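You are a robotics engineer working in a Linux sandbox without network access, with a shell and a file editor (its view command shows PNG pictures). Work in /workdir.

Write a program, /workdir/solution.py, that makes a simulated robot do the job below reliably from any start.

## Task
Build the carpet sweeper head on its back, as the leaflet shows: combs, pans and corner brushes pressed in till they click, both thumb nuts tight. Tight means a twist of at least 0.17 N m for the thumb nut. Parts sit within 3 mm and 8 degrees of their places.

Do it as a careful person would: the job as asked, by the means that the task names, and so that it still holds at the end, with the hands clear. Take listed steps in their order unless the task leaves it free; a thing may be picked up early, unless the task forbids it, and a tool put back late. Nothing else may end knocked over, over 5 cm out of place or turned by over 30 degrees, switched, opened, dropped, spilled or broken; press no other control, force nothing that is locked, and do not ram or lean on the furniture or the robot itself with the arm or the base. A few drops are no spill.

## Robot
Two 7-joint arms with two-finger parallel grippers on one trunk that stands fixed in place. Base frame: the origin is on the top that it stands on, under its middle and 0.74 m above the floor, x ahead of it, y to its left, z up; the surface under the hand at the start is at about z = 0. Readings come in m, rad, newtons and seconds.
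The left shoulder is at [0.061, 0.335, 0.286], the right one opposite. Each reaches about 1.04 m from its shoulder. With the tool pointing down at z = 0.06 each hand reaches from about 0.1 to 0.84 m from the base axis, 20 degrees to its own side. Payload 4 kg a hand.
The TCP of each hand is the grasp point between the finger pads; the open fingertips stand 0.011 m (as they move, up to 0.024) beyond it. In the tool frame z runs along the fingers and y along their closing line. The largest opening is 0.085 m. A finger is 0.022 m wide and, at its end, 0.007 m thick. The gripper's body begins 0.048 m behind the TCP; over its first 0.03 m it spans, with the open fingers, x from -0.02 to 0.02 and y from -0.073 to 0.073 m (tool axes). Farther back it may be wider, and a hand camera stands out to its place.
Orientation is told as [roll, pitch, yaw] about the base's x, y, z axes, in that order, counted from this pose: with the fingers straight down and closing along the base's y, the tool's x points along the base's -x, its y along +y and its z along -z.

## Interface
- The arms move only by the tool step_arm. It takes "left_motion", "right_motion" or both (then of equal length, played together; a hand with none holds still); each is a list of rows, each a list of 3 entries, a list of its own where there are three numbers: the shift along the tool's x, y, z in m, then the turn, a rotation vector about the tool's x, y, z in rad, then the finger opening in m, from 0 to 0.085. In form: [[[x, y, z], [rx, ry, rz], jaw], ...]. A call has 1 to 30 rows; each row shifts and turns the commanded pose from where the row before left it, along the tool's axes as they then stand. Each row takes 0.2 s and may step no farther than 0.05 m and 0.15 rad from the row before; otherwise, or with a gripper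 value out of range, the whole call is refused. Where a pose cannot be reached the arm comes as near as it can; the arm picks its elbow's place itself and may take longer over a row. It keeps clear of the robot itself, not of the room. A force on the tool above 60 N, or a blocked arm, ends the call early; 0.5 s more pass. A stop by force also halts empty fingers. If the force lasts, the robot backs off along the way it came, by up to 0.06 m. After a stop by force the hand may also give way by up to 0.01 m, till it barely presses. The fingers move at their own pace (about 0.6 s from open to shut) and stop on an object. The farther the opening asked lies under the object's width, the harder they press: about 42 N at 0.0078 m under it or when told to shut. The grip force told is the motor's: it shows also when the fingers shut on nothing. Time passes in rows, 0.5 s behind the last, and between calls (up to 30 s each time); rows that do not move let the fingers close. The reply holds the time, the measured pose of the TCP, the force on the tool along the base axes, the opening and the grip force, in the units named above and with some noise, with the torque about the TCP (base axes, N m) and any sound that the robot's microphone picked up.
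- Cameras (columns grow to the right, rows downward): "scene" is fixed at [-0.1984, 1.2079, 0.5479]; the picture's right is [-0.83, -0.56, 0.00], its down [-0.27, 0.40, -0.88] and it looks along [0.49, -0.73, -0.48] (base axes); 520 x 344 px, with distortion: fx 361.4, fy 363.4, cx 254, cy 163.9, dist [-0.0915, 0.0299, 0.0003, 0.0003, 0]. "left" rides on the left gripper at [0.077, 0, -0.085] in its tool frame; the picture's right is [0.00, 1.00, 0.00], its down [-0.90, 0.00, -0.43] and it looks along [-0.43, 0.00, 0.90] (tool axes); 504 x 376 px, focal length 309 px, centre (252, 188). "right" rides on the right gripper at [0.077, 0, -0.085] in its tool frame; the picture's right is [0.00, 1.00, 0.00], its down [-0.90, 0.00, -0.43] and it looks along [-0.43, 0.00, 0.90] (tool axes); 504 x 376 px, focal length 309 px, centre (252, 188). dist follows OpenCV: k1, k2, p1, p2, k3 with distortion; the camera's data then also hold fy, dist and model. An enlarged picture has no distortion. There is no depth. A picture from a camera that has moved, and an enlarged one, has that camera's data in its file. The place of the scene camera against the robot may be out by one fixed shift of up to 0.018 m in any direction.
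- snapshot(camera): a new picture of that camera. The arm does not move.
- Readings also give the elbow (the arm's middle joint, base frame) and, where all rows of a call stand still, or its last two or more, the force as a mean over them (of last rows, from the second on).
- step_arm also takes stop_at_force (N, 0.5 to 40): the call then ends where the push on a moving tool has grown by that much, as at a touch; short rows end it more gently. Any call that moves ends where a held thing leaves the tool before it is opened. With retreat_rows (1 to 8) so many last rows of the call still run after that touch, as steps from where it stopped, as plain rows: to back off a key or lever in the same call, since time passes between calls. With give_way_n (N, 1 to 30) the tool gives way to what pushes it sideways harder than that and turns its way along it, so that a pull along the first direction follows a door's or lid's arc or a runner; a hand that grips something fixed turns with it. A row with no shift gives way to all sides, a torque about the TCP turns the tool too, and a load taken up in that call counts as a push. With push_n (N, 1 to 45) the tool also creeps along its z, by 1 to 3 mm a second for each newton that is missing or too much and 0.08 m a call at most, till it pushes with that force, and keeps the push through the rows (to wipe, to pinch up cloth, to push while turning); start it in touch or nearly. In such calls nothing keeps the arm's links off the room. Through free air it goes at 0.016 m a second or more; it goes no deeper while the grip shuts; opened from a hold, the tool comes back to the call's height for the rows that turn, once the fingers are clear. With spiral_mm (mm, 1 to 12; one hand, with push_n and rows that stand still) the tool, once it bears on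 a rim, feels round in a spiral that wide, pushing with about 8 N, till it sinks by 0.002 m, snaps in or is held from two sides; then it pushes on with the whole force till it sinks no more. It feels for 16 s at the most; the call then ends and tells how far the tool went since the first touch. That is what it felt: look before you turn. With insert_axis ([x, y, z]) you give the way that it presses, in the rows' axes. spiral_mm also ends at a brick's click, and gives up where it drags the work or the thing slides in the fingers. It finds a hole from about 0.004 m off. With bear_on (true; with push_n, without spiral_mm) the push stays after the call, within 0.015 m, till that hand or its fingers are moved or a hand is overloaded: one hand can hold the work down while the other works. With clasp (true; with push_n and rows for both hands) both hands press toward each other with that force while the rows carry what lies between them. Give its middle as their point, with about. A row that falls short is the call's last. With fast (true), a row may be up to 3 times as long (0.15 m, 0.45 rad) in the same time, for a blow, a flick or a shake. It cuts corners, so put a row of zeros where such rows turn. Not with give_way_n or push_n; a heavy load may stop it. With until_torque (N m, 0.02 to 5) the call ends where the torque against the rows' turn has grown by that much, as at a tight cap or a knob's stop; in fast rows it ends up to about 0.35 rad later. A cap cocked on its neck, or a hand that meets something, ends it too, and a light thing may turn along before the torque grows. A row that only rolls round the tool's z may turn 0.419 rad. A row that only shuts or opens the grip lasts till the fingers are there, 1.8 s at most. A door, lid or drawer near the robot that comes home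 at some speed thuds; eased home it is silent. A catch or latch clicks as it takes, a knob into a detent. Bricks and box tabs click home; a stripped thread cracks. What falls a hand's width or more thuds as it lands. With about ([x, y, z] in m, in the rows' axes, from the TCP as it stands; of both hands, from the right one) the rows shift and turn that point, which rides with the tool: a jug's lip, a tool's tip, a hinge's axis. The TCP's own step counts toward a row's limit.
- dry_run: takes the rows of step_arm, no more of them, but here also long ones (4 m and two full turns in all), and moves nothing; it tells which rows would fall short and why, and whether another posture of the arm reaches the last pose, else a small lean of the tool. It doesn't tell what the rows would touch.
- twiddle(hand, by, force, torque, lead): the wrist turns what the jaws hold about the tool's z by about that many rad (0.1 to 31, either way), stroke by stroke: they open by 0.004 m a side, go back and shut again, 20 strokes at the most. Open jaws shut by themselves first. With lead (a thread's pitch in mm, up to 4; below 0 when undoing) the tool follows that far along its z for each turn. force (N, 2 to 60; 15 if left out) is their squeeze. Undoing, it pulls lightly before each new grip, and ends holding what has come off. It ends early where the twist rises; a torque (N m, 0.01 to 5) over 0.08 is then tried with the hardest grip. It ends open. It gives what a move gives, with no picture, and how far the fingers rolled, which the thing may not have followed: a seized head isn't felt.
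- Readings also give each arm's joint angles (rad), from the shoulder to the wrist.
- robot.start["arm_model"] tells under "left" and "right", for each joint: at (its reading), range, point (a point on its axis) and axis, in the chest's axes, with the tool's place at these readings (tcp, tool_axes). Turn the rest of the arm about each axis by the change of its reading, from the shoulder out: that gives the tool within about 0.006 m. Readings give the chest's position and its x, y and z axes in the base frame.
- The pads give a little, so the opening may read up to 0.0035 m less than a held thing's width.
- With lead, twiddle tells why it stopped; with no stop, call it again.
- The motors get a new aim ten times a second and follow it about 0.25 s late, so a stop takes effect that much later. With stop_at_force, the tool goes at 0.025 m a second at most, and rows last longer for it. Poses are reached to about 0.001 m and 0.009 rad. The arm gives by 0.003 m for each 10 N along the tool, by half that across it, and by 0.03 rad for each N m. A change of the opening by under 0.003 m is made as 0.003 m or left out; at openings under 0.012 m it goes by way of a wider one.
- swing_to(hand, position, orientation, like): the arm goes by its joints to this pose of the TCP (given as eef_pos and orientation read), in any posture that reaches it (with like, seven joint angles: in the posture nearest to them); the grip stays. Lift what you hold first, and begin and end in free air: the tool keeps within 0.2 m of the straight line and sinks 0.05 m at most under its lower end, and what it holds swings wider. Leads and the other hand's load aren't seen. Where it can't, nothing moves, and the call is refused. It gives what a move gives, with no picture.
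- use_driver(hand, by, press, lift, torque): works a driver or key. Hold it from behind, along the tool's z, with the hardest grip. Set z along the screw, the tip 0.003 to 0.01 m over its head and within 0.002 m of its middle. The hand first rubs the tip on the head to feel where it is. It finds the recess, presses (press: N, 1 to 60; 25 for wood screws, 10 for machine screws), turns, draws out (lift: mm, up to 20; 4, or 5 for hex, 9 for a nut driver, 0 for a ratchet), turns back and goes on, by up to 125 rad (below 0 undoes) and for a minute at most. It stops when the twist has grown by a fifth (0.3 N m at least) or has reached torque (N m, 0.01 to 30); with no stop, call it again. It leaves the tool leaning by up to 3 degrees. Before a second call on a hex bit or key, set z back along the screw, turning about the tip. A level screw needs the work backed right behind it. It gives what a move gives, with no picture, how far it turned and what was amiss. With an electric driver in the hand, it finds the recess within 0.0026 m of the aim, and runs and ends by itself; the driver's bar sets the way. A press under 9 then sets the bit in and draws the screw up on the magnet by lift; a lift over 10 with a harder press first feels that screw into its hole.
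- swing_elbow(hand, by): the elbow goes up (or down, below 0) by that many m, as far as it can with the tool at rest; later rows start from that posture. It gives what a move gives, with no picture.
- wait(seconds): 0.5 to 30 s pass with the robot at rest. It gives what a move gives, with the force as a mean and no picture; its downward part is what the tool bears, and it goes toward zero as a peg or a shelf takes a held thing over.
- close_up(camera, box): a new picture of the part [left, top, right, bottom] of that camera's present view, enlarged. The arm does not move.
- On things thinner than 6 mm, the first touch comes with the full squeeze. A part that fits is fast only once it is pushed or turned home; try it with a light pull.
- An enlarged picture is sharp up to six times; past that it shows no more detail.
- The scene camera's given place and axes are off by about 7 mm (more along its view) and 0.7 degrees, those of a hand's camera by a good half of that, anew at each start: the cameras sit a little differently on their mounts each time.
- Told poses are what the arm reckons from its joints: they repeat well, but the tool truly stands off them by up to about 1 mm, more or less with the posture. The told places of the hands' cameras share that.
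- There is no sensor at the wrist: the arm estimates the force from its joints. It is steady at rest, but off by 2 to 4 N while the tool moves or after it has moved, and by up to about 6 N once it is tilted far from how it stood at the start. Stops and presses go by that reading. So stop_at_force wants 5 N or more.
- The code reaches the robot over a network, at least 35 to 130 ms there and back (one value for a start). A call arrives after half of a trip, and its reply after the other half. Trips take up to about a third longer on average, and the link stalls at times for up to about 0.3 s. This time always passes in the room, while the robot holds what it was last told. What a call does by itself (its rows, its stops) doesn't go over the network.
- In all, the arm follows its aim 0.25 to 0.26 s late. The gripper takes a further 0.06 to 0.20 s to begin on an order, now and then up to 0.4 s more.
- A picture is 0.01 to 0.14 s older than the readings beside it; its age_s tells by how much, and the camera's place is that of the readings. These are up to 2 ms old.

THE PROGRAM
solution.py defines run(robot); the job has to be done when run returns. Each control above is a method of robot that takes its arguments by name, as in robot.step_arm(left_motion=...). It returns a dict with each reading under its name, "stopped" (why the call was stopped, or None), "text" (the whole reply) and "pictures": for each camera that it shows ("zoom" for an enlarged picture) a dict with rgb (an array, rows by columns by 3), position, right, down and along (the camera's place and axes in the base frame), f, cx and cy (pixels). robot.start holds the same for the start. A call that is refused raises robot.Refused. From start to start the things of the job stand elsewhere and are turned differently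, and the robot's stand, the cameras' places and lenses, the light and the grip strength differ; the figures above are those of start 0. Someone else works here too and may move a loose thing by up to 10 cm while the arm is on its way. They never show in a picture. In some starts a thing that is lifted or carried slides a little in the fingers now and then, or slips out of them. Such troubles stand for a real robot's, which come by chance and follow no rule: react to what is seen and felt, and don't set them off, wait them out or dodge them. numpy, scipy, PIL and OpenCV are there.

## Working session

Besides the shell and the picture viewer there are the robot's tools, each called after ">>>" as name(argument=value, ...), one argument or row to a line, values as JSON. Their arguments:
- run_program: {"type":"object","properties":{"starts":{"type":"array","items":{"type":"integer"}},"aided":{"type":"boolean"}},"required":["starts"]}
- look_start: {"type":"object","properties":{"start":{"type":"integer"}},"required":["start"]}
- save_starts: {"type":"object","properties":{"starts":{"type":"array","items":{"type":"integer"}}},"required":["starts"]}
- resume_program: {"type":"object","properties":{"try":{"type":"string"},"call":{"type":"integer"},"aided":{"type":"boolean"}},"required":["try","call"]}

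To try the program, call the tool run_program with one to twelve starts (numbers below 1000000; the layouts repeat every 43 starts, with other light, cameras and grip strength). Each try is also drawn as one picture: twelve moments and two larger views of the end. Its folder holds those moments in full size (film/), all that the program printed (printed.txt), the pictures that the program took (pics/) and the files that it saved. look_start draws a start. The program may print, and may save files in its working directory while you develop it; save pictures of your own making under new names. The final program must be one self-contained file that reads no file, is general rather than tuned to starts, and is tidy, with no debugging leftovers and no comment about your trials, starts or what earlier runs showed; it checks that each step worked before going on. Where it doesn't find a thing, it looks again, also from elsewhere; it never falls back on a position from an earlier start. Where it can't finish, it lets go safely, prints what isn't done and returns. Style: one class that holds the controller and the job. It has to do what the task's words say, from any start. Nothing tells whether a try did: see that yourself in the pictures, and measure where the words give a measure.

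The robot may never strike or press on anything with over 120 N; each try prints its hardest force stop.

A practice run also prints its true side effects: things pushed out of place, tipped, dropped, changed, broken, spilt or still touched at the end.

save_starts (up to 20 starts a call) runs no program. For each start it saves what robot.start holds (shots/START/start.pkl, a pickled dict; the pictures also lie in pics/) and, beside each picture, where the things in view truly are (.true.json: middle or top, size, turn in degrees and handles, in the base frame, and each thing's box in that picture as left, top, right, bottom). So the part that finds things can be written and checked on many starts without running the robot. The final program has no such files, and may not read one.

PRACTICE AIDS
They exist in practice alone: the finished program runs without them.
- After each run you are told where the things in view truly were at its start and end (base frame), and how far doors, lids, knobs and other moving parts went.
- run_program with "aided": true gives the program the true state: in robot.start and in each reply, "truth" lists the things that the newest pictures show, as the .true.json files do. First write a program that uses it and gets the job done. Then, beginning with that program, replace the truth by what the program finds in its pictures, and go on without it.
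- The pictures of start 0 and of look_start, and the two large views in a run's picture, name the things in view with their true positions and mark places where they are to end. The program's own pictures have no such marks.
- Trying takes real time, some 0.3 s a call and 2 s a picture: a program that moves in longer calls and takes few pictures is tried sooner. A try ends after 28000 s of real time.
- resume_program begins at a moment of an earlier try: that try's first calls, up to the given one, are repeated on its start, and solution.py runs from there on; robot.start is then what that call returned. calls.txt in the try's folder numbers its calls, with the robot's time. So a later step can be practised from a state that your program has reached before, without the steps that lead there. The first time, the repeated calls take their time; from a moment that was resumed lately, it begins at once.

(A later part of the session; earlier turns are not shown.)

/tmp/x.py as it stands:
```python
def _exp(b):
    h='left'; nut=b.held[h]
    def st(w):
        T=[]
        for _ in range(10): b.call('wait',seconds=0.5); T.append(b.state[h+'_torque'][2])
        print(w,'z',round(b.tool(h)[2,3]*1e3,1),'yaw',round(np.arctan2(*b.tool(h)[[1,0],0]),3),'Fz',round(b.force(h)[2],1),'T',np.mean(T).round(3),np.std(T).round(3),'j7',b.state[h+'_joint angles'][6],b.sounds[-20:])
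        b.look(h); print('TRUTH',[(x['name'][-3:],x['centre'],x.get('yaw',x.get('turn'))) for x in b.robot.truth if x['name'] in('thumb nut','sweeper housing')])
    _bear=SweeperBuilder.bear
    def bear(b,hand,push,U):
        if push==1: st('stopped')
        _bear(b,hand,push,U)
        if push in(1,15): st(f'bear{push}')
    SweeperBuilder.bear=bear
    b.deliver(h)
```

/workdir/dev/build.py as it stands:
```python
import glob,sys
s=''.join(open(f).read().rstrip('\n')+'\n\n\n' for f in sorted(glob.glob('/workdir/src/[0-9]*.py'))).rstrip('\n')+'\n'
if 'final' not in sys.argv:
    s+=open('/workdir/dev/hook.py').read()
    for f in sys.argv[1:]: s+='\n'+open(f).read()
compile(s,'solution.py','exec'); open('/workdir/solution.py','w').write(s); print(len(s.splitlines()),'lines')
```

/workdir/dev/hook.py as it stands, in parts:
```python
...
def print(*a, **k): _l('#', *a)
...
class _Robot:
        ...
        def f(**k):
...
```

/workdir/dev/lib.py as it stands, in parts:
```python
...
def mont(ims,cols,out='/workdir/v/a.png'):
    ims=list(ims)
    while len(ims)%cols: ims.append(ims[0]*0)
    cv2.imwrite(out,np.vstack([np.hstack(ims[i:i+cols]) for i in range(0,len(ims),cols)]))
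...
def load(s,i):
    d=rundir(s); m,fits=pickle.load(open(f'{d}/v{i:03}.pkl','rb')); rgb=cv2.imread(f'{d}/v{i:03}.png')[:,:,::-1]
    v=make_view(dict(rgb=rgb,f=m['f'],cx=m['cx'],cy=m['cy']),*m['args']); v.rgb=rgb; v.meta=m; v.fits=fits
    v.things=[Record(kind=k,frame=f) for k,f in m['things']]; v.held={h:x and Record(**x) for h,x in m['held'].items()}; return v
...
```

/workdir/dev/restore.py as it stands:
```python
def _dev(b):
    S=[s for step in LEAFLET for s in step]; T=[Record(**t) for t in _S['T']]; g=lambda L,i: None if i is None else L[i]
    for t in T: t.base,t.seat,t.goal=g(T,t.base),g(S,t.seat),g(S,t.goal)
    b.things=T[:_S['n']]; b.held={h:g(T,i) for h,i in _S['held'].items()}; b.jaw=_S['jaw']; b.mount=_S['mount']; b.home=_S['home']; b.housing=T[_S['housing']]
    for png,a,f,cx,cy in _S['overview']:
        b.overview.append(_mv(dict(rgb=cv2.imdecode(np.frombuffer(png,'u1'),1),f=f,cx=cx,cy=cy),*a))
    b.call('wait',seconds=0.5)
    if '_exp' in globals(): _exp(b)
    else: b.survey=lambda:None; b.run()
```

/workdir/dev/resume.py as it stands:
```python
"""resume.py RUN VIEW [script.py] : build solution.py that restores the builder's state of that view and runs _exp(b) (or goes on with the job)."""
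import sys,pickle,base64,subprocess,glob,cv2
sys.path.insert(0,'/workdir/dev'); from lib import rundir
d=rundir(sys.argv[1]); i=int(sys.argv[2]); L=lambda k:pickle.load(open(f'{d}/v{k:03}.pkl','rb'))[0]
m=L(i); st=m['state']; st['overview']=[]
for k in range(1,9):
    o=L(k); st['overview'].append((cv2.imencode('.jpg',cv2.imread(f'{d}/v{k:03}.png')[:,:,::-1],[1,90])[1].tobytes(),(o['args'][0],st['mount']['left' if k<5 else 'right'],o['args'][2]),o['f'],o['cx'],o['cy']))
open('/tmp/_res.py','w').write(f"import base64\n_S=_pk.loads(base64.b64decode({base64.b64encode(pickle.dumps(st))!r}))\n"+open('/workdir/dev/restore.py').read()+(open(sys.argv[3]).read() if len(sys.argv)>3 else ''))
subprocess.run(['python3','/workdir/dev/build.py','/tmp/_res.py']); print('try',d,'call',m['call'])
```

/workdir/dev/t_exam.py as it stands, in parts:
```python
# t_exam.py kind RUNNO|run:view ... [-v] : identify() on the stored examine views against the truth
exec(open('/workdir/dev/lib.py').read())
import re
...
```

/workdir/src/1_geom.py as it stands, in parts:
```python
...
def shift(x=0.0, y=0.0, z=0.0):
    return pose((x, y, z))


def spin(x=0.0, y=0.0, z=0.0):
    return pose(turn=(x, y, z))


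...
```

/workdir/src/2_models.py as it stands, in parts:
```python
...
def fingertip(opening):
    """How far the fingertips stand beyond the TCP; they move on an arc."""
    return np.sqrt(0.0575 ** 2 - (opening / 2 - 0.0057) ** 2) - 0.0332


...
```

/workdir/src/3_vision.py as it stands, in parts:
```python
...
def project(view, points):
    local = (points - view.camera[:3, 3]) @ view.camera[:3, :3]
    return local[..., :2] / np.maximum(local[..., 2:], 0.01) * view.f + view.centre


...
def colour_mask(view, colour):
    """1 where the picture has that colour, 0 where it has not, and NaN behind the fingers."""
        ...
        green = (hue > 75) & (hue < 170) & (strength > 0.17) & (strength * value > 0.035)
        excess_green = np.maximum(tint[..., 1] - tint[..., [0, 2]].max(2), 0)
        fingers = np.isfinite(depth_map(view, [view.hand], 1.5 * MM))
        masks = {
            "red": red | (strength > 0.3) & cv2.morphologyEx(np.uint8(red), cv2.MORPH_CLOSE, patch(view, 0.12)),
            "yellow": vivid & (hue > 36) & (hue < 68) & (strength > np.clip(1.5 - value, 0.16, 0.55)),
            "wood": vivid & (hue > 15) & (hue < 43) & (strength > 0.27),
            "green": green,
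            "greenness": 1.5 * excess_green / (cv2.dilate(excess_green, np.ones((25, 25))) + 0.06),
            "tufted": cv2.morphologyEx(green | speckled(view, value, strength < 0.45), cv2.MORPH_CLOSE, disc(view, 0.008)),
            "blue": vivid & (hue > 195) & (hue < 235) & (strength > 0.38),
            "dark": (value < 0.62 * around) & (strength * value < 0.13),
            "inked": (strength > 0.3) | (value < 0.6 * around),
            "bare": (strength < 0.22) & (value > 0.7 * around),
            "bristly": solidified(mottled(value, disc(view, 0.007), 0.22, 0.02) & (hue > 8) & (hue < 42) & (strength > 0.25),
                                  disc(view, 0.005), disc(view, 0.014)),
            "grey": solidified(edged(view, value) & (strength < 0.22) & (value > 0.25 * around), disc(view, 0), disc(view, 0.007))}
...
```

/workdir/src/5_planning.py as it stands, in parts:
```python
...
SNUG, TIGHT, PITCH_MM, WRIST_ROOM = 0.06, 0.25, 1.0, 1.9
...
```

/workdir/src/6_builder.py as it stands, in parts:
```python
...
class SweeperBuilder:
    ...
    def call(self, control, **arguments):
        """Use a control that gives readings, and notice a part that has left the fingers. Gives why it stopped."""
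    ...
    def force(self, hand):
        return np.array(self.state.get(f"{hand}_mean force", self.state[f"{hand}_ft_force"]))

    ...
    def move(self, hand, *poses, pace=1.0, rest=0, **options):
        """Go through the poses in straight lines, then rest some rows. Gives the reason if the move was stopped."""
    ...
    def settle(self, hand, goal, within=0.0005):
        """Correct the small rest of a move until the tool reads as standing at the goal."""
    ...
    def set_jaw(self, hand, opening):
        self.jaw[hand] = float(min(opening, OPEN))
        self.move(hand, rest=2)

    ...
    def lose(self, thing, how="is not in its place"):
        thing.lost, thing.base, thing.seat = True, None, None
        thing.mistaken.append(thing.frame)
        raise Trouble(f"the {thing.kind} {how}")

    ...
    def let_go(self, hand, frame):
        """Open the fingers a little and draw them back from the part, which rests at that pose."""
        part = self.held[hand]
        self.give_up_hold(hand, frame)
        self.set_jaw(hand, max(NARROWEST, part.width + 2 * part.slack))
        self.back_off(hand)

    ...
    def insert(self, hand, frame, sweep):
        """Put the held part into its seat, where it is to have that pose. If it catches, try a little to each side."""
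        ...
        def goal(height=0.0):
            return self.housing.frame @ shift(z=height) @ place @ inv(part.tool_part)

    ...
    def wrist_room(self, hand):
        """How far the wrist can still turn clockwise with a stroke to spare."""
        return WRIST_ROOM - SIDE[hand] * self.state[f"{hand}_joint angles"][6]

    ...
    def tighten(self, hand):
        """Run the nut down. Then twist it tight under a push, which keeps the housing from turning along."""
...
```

```bash
cd /workdir; python3 - <<'EOF'
import sys; sys.path.insert(0,'dev'); from ed import sub
sub(5,'SNUG, TIGHT, PITCH_MM, WRIST_ROOM = 0.06, 0.25, 1.0, 1.9','SNUG, TIGHT, PITCH_MM, WRIST_ROOM = 0.06, 0.28, 1.0, 1.9')
sub(6,
('    def tighten','    def confirm'),
'''    def tighten(self, hand):
        """Run the nut down, and twist it tight. The fingertips keep off the guard, where they would rub."""
        nut = self.held[hand]
        lowest = nut.goal.place[2, 3] + fingertip(nut.width) + 0.001
        for _ in range(8):
            self.set_jaw(hand, nut.width + 2 * nut.slack)
            self.move(hand, shift(z=max(0, lowest + 0.003 - self.tool(hand)[2, 3])) @ self.tool(hand), rest=1)
            if self.call("twiddle", hand=hand, by=31, force=15, torque=SNUG, lead=PITCH_MM):
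                tool = self.tool(hand)
                self.settle(hand, shift(z=lowest + 0.0035 - tool[2, 3]) @ tool @ spin(z=min(0, self.wrist_room(hand))), 0.0003)
                if self.twist(hand) and self.tool(hand)[2, 3] > lowest:
                    return
        self.let_go(hand, self.housing.frame @ nut.goal.place)
        self.lose(nut, "did not come tight")

    def twist(self, hand):
        """Grip the nut and turn it under a push, so that the housing stays. Tells whether it bore the torque."""
        self.set_jaw(hand, 0)
        unloaded = self.force(hand)
        self.bear(hand, 10, unloaded)
        stopped = self.move(hand, self.tool(hand) @ spin(z=0.85), pace=0.2, push_n=10, until_torque=TIGHT)
        self.bear(hand, 1, unloaded)
        return "torque" in (stopped or "")

''')
EOF
sed -i 's/if push in(1,15)/if push in(10,)/' /tmp/x.py
python3 dev/resume.py 019_start0 85 /tmp/x.py
```

```text
2064 lines
try /workdir/runs/019_start0 call 475
```

>>> resume_program(
  try="runs/019_start0",
  call=475,
  aided=true,
)

```text
start 0: the program ran to its end; ended at 956 s after 54 calls; force stops 0; side effects: none; picture: runs/023_start0/film.png
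truly, at the start (base frame, m): sweeper housing middle [0.207, 0.581, 0.03], turned -177.0 degrees; brush roller middle [0.189, 0.816, 0.028], turned -65.0 degrees; wheel guard middle [0.443, 0.157, 0.004], turned 112.0 degrees; brush roller middle [0.254, 0.846, 0.028], turned -65.0 degrees; wheel guard middle [0.37, 0.324, 0.004], turned 5.0 degrees; sweeper wheel middle [0.218, 0.421, 0.03], turned -105.0 degrees; sweeper wheel middle [0.205, 0.371, 0.03], turned -105.0 degrees; sweeper wheel middle [0.191, 0.321, 0.03], turned -105.0 degrees; sweeper wheel middle [0.176, 0.271, 0.03], turned -105.0 degrees; brush comb middle [0.417, 0.662, 0.005], turned 94.0 degrees; dust pan middle [0.37, 0.86, 0.02], turned -87.0 degrees; thumb nut middle [0.41, 0.011, 0.005], turned -70.0 degrees; brush comb middle [0.467, 0.421, 0.019], turned -111.0 degrees; dust pan middle [0.55, 0.826, 0.02], turned 162.0 degrees; corner brush middle [0.293, 0.246, 0.01], turned -56.0 degrees; corner brush middle [0.28, 0.352, 0.01], turned -96.0 degrees
truly, at the end (base frame, m): sweeper housing middle [0.203, 0.576, 0.03], turned -177.0 degrees; brush roller middle [0.204, 0.554, 0.04], turned -177.0 degrees; wheel guard middle [0.303, 0.581, 0.048], turned -177.0 degrees; brush roller middle [0.201, 0.599, 0.04], turned -177.0 degrees; wheel guard middle [0.103, 0.571, 0.048], turned -177.0 degrees; sweeper wheel middle [0.306, 0.529, 0.04], turned 3.0 degrees; sweeper wheel middle [0.3, 0.633, 0.04], turned 3.0 degrees; sweeper wheel middle [0.101, 0.623, 0.04], turned 3.0 degrees; sweeper wheel middle [0.105, 0.519, 0.04], turned 3.0 degrees; brush comb middle [0.205, 0.529, 0.023], turned 3.0 degrees; dust pan middle [0.207, 0.5, 0.024], turned 3.0 degrees; thumb nut middle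 [0.303, 0.581, 0.057], turned -160.0 degrees; brush comb middle [0.201, 0.623, 0.023], turned -177.0 degrees; dust pan middle [0.199, 0.652, 0.024], turned -177.0 degrees; corner brush middle [0.293, 0.246, 0.01], turned -56.0 degrees; corner brush middle [0.28, 0.352, 0.01], turned -96.0 degrees
# bear10 z 80.0 yaw -1.774 Fz 9.9 T 0.113 0.095 j7 1.995 
# TRUTH [('ing', [0.203, 0.576, 0.03], -177.0), ('nut', [0.303, 0.581, 0.057], -150.0)]
# stopped z 77.7 yaw -2.423 Fz 0.8 T 0.009 0.154 j7 2.48 
# TRUTH [('ing', [0.203, 0.576, 0.03], -177.0), ('nut', [0.303, 0.581, 0.057], -160.0)]
 real 448
```

```bash
cd /workdir; d=$(ls -d runs/*_start0 | tail -1); grep -E "^#|tighten|twist|start_thread" $d/log.txt | grep -v "bear/st" | cut -c1-230
```

```text
c11 t734 l _lw/lower/start_thread n24 [303.  581.9  83.7] F [2.03, -0.88, 3.33] o24.8 g41 
#    lower nut True [-1.6  0.6  5. ]
c12 t736 l insert/tighten/set_jaw n2 [302.9 582.   81.7] F [2.73, -0.2, -0.32] o29.6 g0 
c13 t736 l _exp/insert/tighten n2 [302.9 582.1  81.7] F [2.83, 0.0, -1.4] o29.6 g0 
c14 t802 l _exp/insert/tighten n0 [302.6 582.1  78.8] F [0.62, 0.14, -0.66] o37.6 g0 fingers rolled: 15.708 | strokes: 6
c15 t804 l insert/tighten/set_jaw n2 [302.6 582.1  78.8] F [0.5, 0.21, -0.58] o30.4 g0 
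c16 t804 l _exp/insert/tighten n2 [302.6 582.5  79.7] F [1.3, 0.4, -0.7] o30.4 g0 
c17 t867 l _exp/insert/tighten n0 [302.6 581.7  77.2] F [1.55, -0.35, 0.72] o37.2 g0 fingers rolled: 12.392 | strokes: 5
c18 t868 l insert/tighten/set_jaw n2 [302.6 581.7  77.1] F [1.62, -0.17, 0.73] o30.0 g0 
c19 t869 l _exp/insert/tighten n2 [302.5 581.9  80.4] F [1.3, 0.1, 0.8] o30.0 g0 
c20 t911 l _exp/insert/tighten n0 [302.9 581.8  78.8] F [0.9, 0.76, -2.75] o36.0 g0 fingers rolled: 5.864 | strokes: 4 | stopped: the twist at the wrist rose to the torque asked for
c21 t914 l insert/tighten/settle n11 [303.  582.1  80.6] F [2.3, 0.3, 0.9] o30.0 g0 
c22 t915 l insert/tighten/settle n2 [303.  582.1  80.7] F [1.8, 0.2, 0.0] o30.0 g0 
c23 t916 l insert/tighten/settle n2 [303.  582.1  80.6] F [1.8, 0.0, 0.0] o30.0 g0 
c24 t917 l insert/tighten/settle n2 [302.4 581.4  80.5] F [1.2, 0.2, -0.9] o30.0 g0 
c25 t918 l insert/tighten/settle n2 [302.4 581.3  80.5] F [1.1, 0.2, -0.8] o30.0 g0 
c26 t919 l insert/tighten/settle n2 [302.6 581.3  80.3] F [1.3, 1.1, 0.2] o30.0 g0 
c27 t920 l tighten/twist/set_jaw n2 [302.5 581.2  80.2] F [1.11, 1.09, 0.55] o24.8 g42 
c28 t921 l twist/bear/bear n4 [302.5 581.2  80.2] F [-0.47, -0.5, 10.23] o24.8 g42 
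# bear10 z 80.0 yaw -1.774 Fz 9.9 T 0.113 0.095 j7 1.995 
# TRUTH [('ing', [0.203, 0.576, 0.03], -177.0), ('nut', [0.303, 0.581, 0.057], -150.0)]
c40 t941 l insert/tighten/twist n29 [303.5 582.   77.7] F [2.1, 0.7, 0.4] o23.1 g42 stopped in row 25 (left hand): the torque grew by the amount asked; the commanded pose is now the measured one
# stopped z 77.7 yaw -2.423 Fz 0.8 T 0.009 0.154 j7 2.48 
# TRUTH [('ing', [0.203, 0.576, 0.03], -177.0), ('nut', [0.303, 0.581, 0.057], -160.0)]
c52 t953 l twist/bear/bear n4 [303.5 581.9  77.7] F [2.56, -0.34, 0.73] o23.1 g42 
```

```bash
cd /workdir; cat > /tmp/g.py <<'EOF'
exec(open('/workdir/dev/lib.py').read())
ims=[]
for r,i in (('019_start0',141),('019_start0',142),('019_start0',139),('019_start11',93)):
    v=load(r,i); F=[f for f in v.fits if f[0]=='brush'][-1][1]; c=project(v,F[:3,3]).astype(int); s=np.s_[c[1]-40:c[1]+70,c[0]-55:c[0]+55]
    a=np.clip(v.rgb[s][:,:,::-1]*3.0,0,255).astype('u1'); g=np.nan_to_num(colour_mask(v,'greenness'))[s]
    ims+= [cv2.resize(a,None,fx=3,fy=3,interpolation=cv2.INTER_CUBIC),cv2.resize(np.repeat(np.uint8(np.clip(g*170,0,255))[:,:,None],3,2),None,fx=3,fy=3,interpolation=cv2.INTER_CUBIC)]
    print(v.image[c[1]-8,c[0]], np.median(v.image.reshape(-1,3),0))
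mont(ims,4)
EOF
python3 /tmp/g.py
```

```text
[33.81 36.11 26.6 ] [84.08 86.31 78.79]
[ 4.48 11.93  4.15] [78.79 80.88 74.5 ]
[19.09 19.14 16.59] [103.58 107.96 104.75]
[27.33 62.43 34.19] [136.91 142.49 141.11]
```

View /workdir/v/a.png

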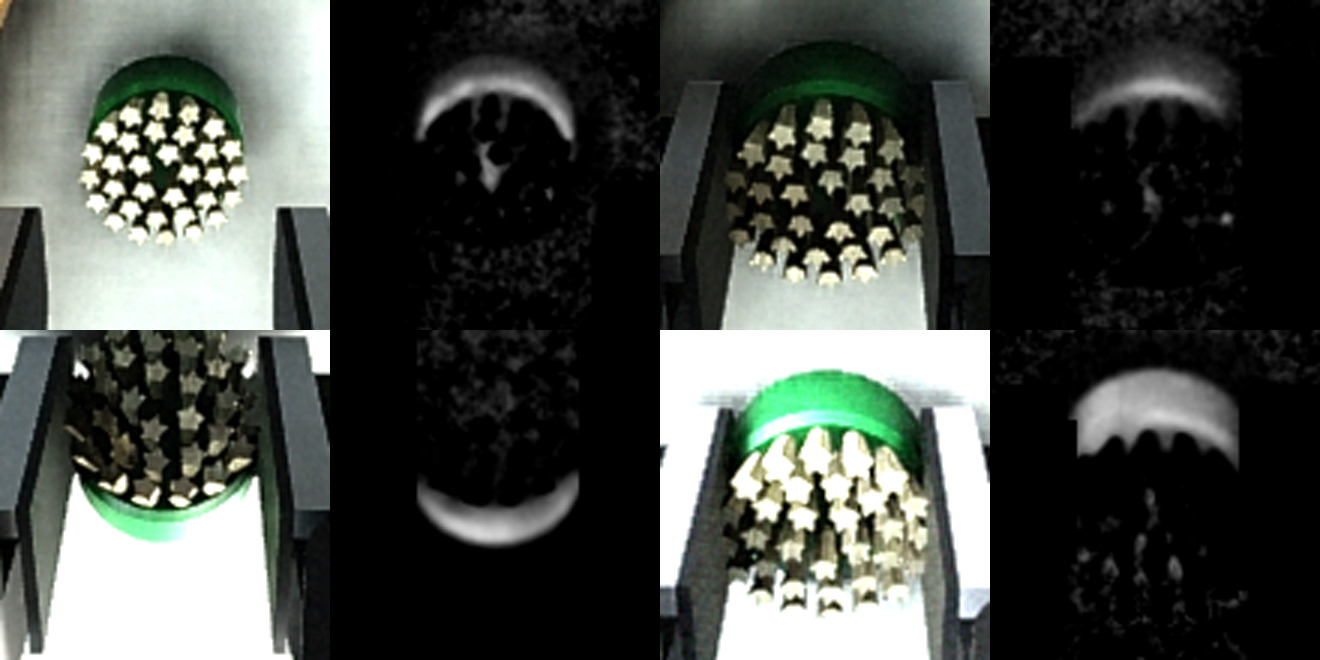

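```bash
cd /workdir; ls; ls dev; wc -l src/*.py; du -sh /workdir
```

```text
dev
pics
runs
shots
solution.py
src
start0
v
brief.py
build.py
crop.py
ed.py
hook.py
layouts.py
lib.py
mont.py
multi.py
restore.py
resume.py
show.py
slim.sh
t_brush.py
t_exam.py
t_find.py
t_mask.py
t_plan.py
t_plan2.py
t_survey.py
topdown.py
tr.sh
trs.py
x_drop.py
x_log.py
x_nut.py
   193 src/1_geom.py
    94 src/2_models.py
   269 src/3_vision.py
   314 src/4_finding.py
   373 src/5_planning.py
   730 src/6_builder.py
  1973 total
710M	/workdir
```

```bash
cd /workdir; cat src/1_geom.py src/2_models.py
```

```text
"""Build a carpet sweeper head with two arms, in the order of its leaflet.

Every thing is modelled by boxes and cylinders. It is found by its colour and measured by
fitting the model's edges to a hand camera's picture. A held part and its seat are measured
in the same picture, so that the errors of camera and arm drop out. Lengths are in metres,
those of the models in millimetres; a pose is a 4 x 4 matrix.
"""
from contextlib import suppress
from functools import lru_cache
from itertools import product
from types import SimpleNamespace as Record

import cv2
import numpy as np
from numpy.linalg import inv, norm
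from scipy.optimize import linear_sum_assignment
from scipy.spatial import cKDTree
from scipy.spatial.transform import Rotation

MM = 0.001
PI = np.pi
BOTH = (-1, 1)
HANDS = ("left", "right")
OTHER = {"left": "right", "right": "left"}
SIDE = {"left": 1, "right": -1}


# ---------------------------------------------------------------- poses

def pose(position=(0, 0, 0), turn=(0, 0, 0)):
    result = np.eye(4)
    result[:3, :3] = cv2.Rodrigues(np.array(turn, float))[0]
    result[:3, 3] = position
    return result


def shift(x=0.0, y=0.0, z=0.0):
    return pose((x, y, z))


def spin(x=0.0, y=0.0, z=0.0):
    return pose(turn=(x, y, z))


def apply(frame, points):
    return np.asarray(points) @ frame[:3, :3].T + frame[:3, 3]


def turn_of(frame):
    return Rotation.from_matrix(frame[:3, :3]).as_rotvec()


def wrap(angle):
    return (angle + PI) % (2 * PI) - PI


def gap(a, b):
    """Distance between two poses as seen from above."""
    return norm(a[:2, 3] - b[:2, 3])


def upright(frame):
    """The pose at that place and heading that stands flat on the table."""
    return pose((*frame[:2, 3], 0), (0, 0, np.arctan2(frame[1, 0], frame[0, 0])))


def plumb(tool):
    """The tool's frame, turned about the closing line so that its z points as nearly down as it can."""
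    return tool @ spin(y=np.arctan2(-tool[2, 0], -tool[2, 2]))


DOWN = spin(x=PI)
READING_ZERO = spin(y=PI)
NOMINAL_MOUNT = shift(0.0768, 0, -0.0846) @ spin(y=-0.445) @ spin(z=PI / 2)


# ---------------------------------------------------------------- solids

def box(x0, x1, y0, y1, z0, z1, round_about=-1):
    return [min(x0, x1), min(y0, y1), min(z0, z1), max(x0, x1), max(y0, y1), max(z0, z1), round_about]


def post(x, y, radius, z0, z1):
    return box(x - radius, x + radius, y - radius, y + radius, z0, z1, 2)


def axle(radius, x0, x1):
    return box(x0, x1, -radius, radius, -radius, radius, 0)


def solid(blocks):
    """The union of boxes and cylinders."""
    blocks = np.array(blocks, float)
    low, high, axis = blocks[:, :3] * MM, blocks[:, 3:6] * MM, blocks[:, 6].astype(int)
    return Record(middle=(low + high) / 2, half=(high - low) / 2, axis=axis, low=low.min(0), high=high.max(0),
                  radial=(axis[:, None] >= 0) & (np.arange(3) != axis[:, None]),
                  radius=norm(np.maximum(-low.min(0), high.max(0))))


def distance(shape, points):
    """Signed distance from each point to the solid."""
    offset = np.abs(points[:, None] - shape.middle)
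    beyond = offset - shape.half
    is_round = shape.axis >= 0
    if is_round.any():
        radial = shape.radial[is_round]
        rim = norm(offset[:, is_round] * radial, axis=2) - (shape.half[is_round] * radial).max(1)
        end = (beyond[:, is_round] * ~radial).sum(2)
        beyond[:, is_round] = np.stack([rim, end, np.full_like(rim, -1)], 2)
    return (norm(np.maximum(beyond, 0), axis=2) + np.minimum(beyond.max(2), 0)).min(1)


def passages(shape, points, ends, grow):
    """Where the line from each point (0) to its end (1) enters and leaves each block; NaN where it misses."""
    half = np.maximum(shape.half + grow, 0.1 * MM)
    start = (points[:, None] - shape.middle) / half
    way = (ends - points)[:, None] / half + 1e-9
    a = (way * way * shape.radial).sum(2) + 1e-12
    b = (start * way * shape.radial).sum(2)
    square = b * b - a * ((start * start * shape.radial).sum(2) - 1)
    root = np.sqrt(np.maximum(square, 0))
    enter = np.maximum((-start / way - 1 / np.abs(way)).max(2), (-b - root) / a)
    leave = np.minimum((-start / way + 1 / np.abs(way)).min(2), (-b + root) / a)
    return np.where((square > 0) & (leave > enter), (enter, leave), np.nan)


def crosses(shape, points, eye, grow=-0.05 * MM, behind=False):
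    """Whether the solid lies between each point and the eye (or, with behind, anywhere on that line)."""
    enter, leave = passages(shape, points, eye, grow)
    return (np.isfinite(enter) if behind else (leave > 0) & (enter < 1)).any(1)


def spaced(length, step):
    """Evenly spread values within -1..1, about a step apart on that length."""
    count = max(1, round(length / step))
    return (2 * np.arange(count) + 1) / count - 1


def modelled(blocks, step, holes=(), tinted=None, edgeless=()):
    """A solid with samples of its convex edges, and of the inside of its first (tinted) blocks."""
    shape, unit, rows = solid([*blocks, *edgeless]), np.eye(3), []
    shape.step, shape.edged = step * MM, len(blocks)
    for middle, half, axis in zip(shape.middle[:len(blocks)], shape.half, shape.axis):
        for k in range(3) if axis < 0 else [axis]:
            along, a, b = unit[k], unit[(k + 1) % 3], unit[(k + 2) % 3]
            if axis < 0:
                rows += [(middle + half * (t * along + i * a + j * b), along, a, b)
                         for t in spaced(2 * half[k], shape.step) for i in BOTH for j in BOTH]
                continue
            for angle in PI * spaced(max(2 * PI * half @ a, 10 * shape.step), shape.step):
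                out = np.cos(angle) * a + np.sin(angle) * b
                rows += [(middle + half * (out + i * along), np.cross(along, out), out, along) for i in BOTH]
    points, tangents, a, b = np.array(rows).transpose(1, 0, 2)
    filled = sum(distance(shape, points + 0.15 * MM * (i * a + j * b)) < 0 for i in BOTH for j in BOTH)
    shape.points, shape.tangents = points[filled == 1], tangents[filled == 1]
    for radius, z in holes:
        angle = PI * spaced(24, 1)
        out = np.c_[np.cos(angle), np.sin(angle), 0 * angle]
        shape.points = np.r_[shape.points, (radius * out + [0, 0, z]) * MM]
        shape.tangents = np.r_[shape.tangents, np.cross([0, 0, 1], out)]
    cloud = np.random.default_rng(0).uniform(shape.low, shape.high, (3000, 3))
    shape.filling = cloud[distance(solid([*blocks[:tinted], *edgeless]), cloud) < -0.6 * MM][:80]
    return shape


def edges_seen(shape, eye):
    """Points and tangents of the edges and cylinder flanks that show from the eye."""
    points, tangents = [shape.points], [shape.tangents]
    for middle, half, axis, radial in zip(shape.middle[:shape.edged], shape.half, shape.axis, shape.radial):
        towards, radius = (eye - middle) * radial, (half * radial).max()
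        if axis < 0 or norm(towards) < 1.2 * radius:
            continue
        along, cosine = np.eye(3)[axis], radius / norm(towards)
        line = middle + cosine ** 2 * towards + np.outer(spaced(2 * half[axis], shape.step), half * along)
        aside = cosine * np.sqrt(1 - cosine ** 2) * np.cross(along, towards)
        points += [line + aside, line - aside]
        tangents += [np.tile(along, (2 * len(line), 1))]
    points, tangents = np.vstack(points), np.vstack(tangents)
    shown = ~crosses(shape, points, eye)
    return points[shown], tangents[shown]


def skin(shape, step):
    """Points on the surface of a solid, for clearance checks."""
    found = []
    for middle, half, radial in zip(shape.middle, shape.half, shape.radial):
        grid = np.stack(np.meshgrid(*[np.linspace(-1, 1, 2 + int(2 * h / step)) for h in half]), -1).reshape(-1, 3)
        grid = grid[np.abs(grid).max(1) == 1]
        grid /= np.where(radial, np.maximum(1, norm(grid * radial, axis=1))[:, None], 1)
        found.append(middle + half * grid)
    return np.vstack(found)


# ---------------------------------------------------------------- the kit

def housing_shape():
    blocks = [box(-118, 118, -98, 98, 0, 4)] + [post(s * 135, t * 80, 14.85, 0, 44) for s in BOTH for t in BOTH]
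    for s in BOTH:
        blocks += [box(-118, 118, s * 94.85, s * 98, 0, 43.9), box(s * 114.8, s * 118, -98, 98, 0, 43.9),
                   box(-88, 88, s * 37.5, s * 39.5, 1, 8.8), box(-88, 88, s * 54.5, s * 56.5, 1, 8.8),
                   box(s * 86, s * 90.5, -96, 96, 1, 37), box(s * 109.85, s * 116, -96, 96, 1, 37),
                   post(s * 100.2, 0, 7, 1, 44), post(s * 100.2, 0, 3, 1, 59.5),
                   box(-114, 114, s * 97, s * 100.7, 17, 26.2),
                   box(s * 86, s * 90.5, -18.6, 18.6, 1, 44), box(s * 109.85, s * 116, -48.1, 48.1, 1, 44)]
        for t in BOTH:
            blocks += [box(s * 86, s * 90.5, t * 26.4, t * 48.1, 1, 44), box(s * 86, s * 90.5, t * 55.9, t * 96, 1, 44),
                       box(s * 109.85, s * 116, t * 55.9, t * 96, 1, 44), box(s * 116, s * 130, t * 69, t * 91, 0, 40),
                       post(s * 135, t * 80, 2.3, 1, 53.3)]
    return modelled(blocks, 3, tinted=1)


def rack_shape():
    blocks = [box(-95, 95, -25, 25, 0, 4.5)]
    for x in RACK_SLOTS:
        for s in BOTH:
            blocks += [box(x + s * 10.1, x + s * 15.2, y0, y1, 1, top)
                       for y0, y1, top in ((-12, 12, 27), (-12, -4, 34), (4, 12, 34))]
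    return modelled(blocks, 3, tinted=1)


def cradle_shape():
    blocks = [box(-92, 92, -54.6, 54.6, 0, 4.5)]
    for s in BOTH:
        blocks += [box(s * 86, s * 92, y0, y1, 1, top)
                   for y0, y1, top in ((-54.6, 54.6, 25), (-54.6, -40, 32), (-32, 32, 32), (40, 54.6, 32))]
    return modelled(blocks, 3)


RACK_SLOTS = (-78, -26, 26, 78)
SHAPES = {
    "housing": housing_shape(),
    "rack": rack_shape(),
    "cradle": cradle_shape(),
    "comb": modelled([box(-84.9, 84.9, -6.95, 6.95, 0.2, 3.8), box(-70, 70, -1.5, 1.5, 1, 37.7)], 2),
    "pan": modelled([box(-83.1, 83.1, -15.05, 15.05, 0, 1), box(-3, 3, -14.95, 14.95, 1, 39.95)]
                    + [box(-83.5, 83.5, s * 15.95, s * 18.5, 31.8, 32.4) for s in BOTH]
                    + [box(s * 83.55, s * 85.5, -16, 16, 31.8, 32.4) for s in BOTH], 2.5,
                    edgeless=[block for s in BOTH for x, y, z in ((83.1, 15.05, 0.5), (84.3, 16.8, 16)) for block in (
                        box(-x, x, s * (y - 2), s * y, z, z + 16), box(s * (x - 2), s * x, -y, y, z, z + 16))]),
    "wheel": modelled([axle(23.2, -4.5, 4.5), axle(21.7, -6, 6), axle(16.5, -6.25, 6.25), axle(4.5, -9, 9),
                       axle(3, -13.2, 13.2)], 1.5, tinted=2),
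    "roller": modelled([axle(20.5, -64.5, -16.4), axle(20.5, 16.4, 64.5), axle(8.6, -78.2, 78.2),
                        axle(4.9, -85.1, 85.1), axle(3, -89.2, 89.2)], 2, tinted=2),
    "guard": modelled([box(-14.45, 14.45, -27.4, 27.4, 0.2, 7.8)]
                      + [box(s * 9.75, s * 14.45, -82.85, 82.85, 0.2, 7.8) for s in BOTH]
                      + [box(-14.45, 14.45, s * 76.7, s * 82.85, 0.2, 7.8) for s in BOTH], 2,
                      holes=((3.55, 7.9), (3.55, 0.1))),
    "nut": modelled([post(0, 0, 12.4, 0, 10.5)], 1, holes=((3.2, 10.5), (3.2, 0))),
    "brush": modelled([post(0, 0, 13.9, 0.3, 9.8)], 1, edgeless=[post(0, 0, 12.5, 1, 19)]),
}
BULKS = dict(SHAPES, brush=modelled([post(0, 0, 13.9, 0, 19)], 1),
             leaflet=solid([box(-93 + 8.7 * k, 97, -210, 210, 0, 13.3 * (k + 1)) for k in range(20)]),
             wall=solid([box(115, 400, -1500, 1500, 0, 1000)]),
             fence=solid([box(-1000, 1000, 0, 1000, 0, 330)]),
             robot=solid([post(0, 0, 50, 0, 55), post(0, 0, 25, 0, 120), box(-100, 78, -28, 28, 105, 135),
                          post(-60, 0, 42, 105, 145), box(-60, 15, -18, 18, 120, 300), box(-260, -30, -18, 18, 250, 900),
                          post(60, 330, 47, 0, 340), post(60, -330, 47, 0, 340)]))
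SKINS = {kind: skin(BULKS[kind], 0.005) for kind in SHAPES}


def fingertip(opening):
    """How far the fingertips stand beyond the TCP; they move on an arc."""
    return np.sqrt(0.0575 ** 2 - (opening / 2 - 0.0057) ** 2) - 0.0332


@lru_cache(maxsize=None)
def gripper(opening_mm):
    """The hand at that opening: what hides things from its camera, and its surface in three degrees of detail."""
    y, tip = opening_mm / 2, fingertip(opening_mm * MM) / MM
    fingers, links = [], []
    for s in BOTH:
        fingers += [box(-11, 11, s * y, s * (y + 7.5), tip - 37.5, tip),
                    box(-7, 7, s * (y + 7), s * (y + 12), tip - 37.5, tip - 6)]
        links += [box(-14, 14, s * y, s * (y + 18), tip - 52, tip - 36),
                  box(-20, 20, s * y, s * (y + 32), tip - 62, tip - 43),
                  box(-20, 20, 0, s * (y / 2 + 52), -100, tip - 60)]
    body = [post(0, 0, 47, -330, -85), box(35, 104, -16, 16, -118, -76), box(-62, -35, -18, 18, -110, -66),
            box(30, 88, -46, 46, -165, -125)]
    return Record(shape=solid(fingers + links), fingers=skin(solid(fingers), 0.005),
                  links=skin(solid(links), 0.014), body=skin(solid(body), 0.03))


OPEN_PADS = modelled([block for s in BOTH for block in (
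    box(-10.95, 11, s * 42.85, s * 49.55, -26.8, 7.8), box(0, 11.2, s * 44.27, s * 49.55, -25.8, 6.8),
    box(-8.5, 8.5, s * 42.85, s * 49.55, 0, 10.8))], 1.2)
```

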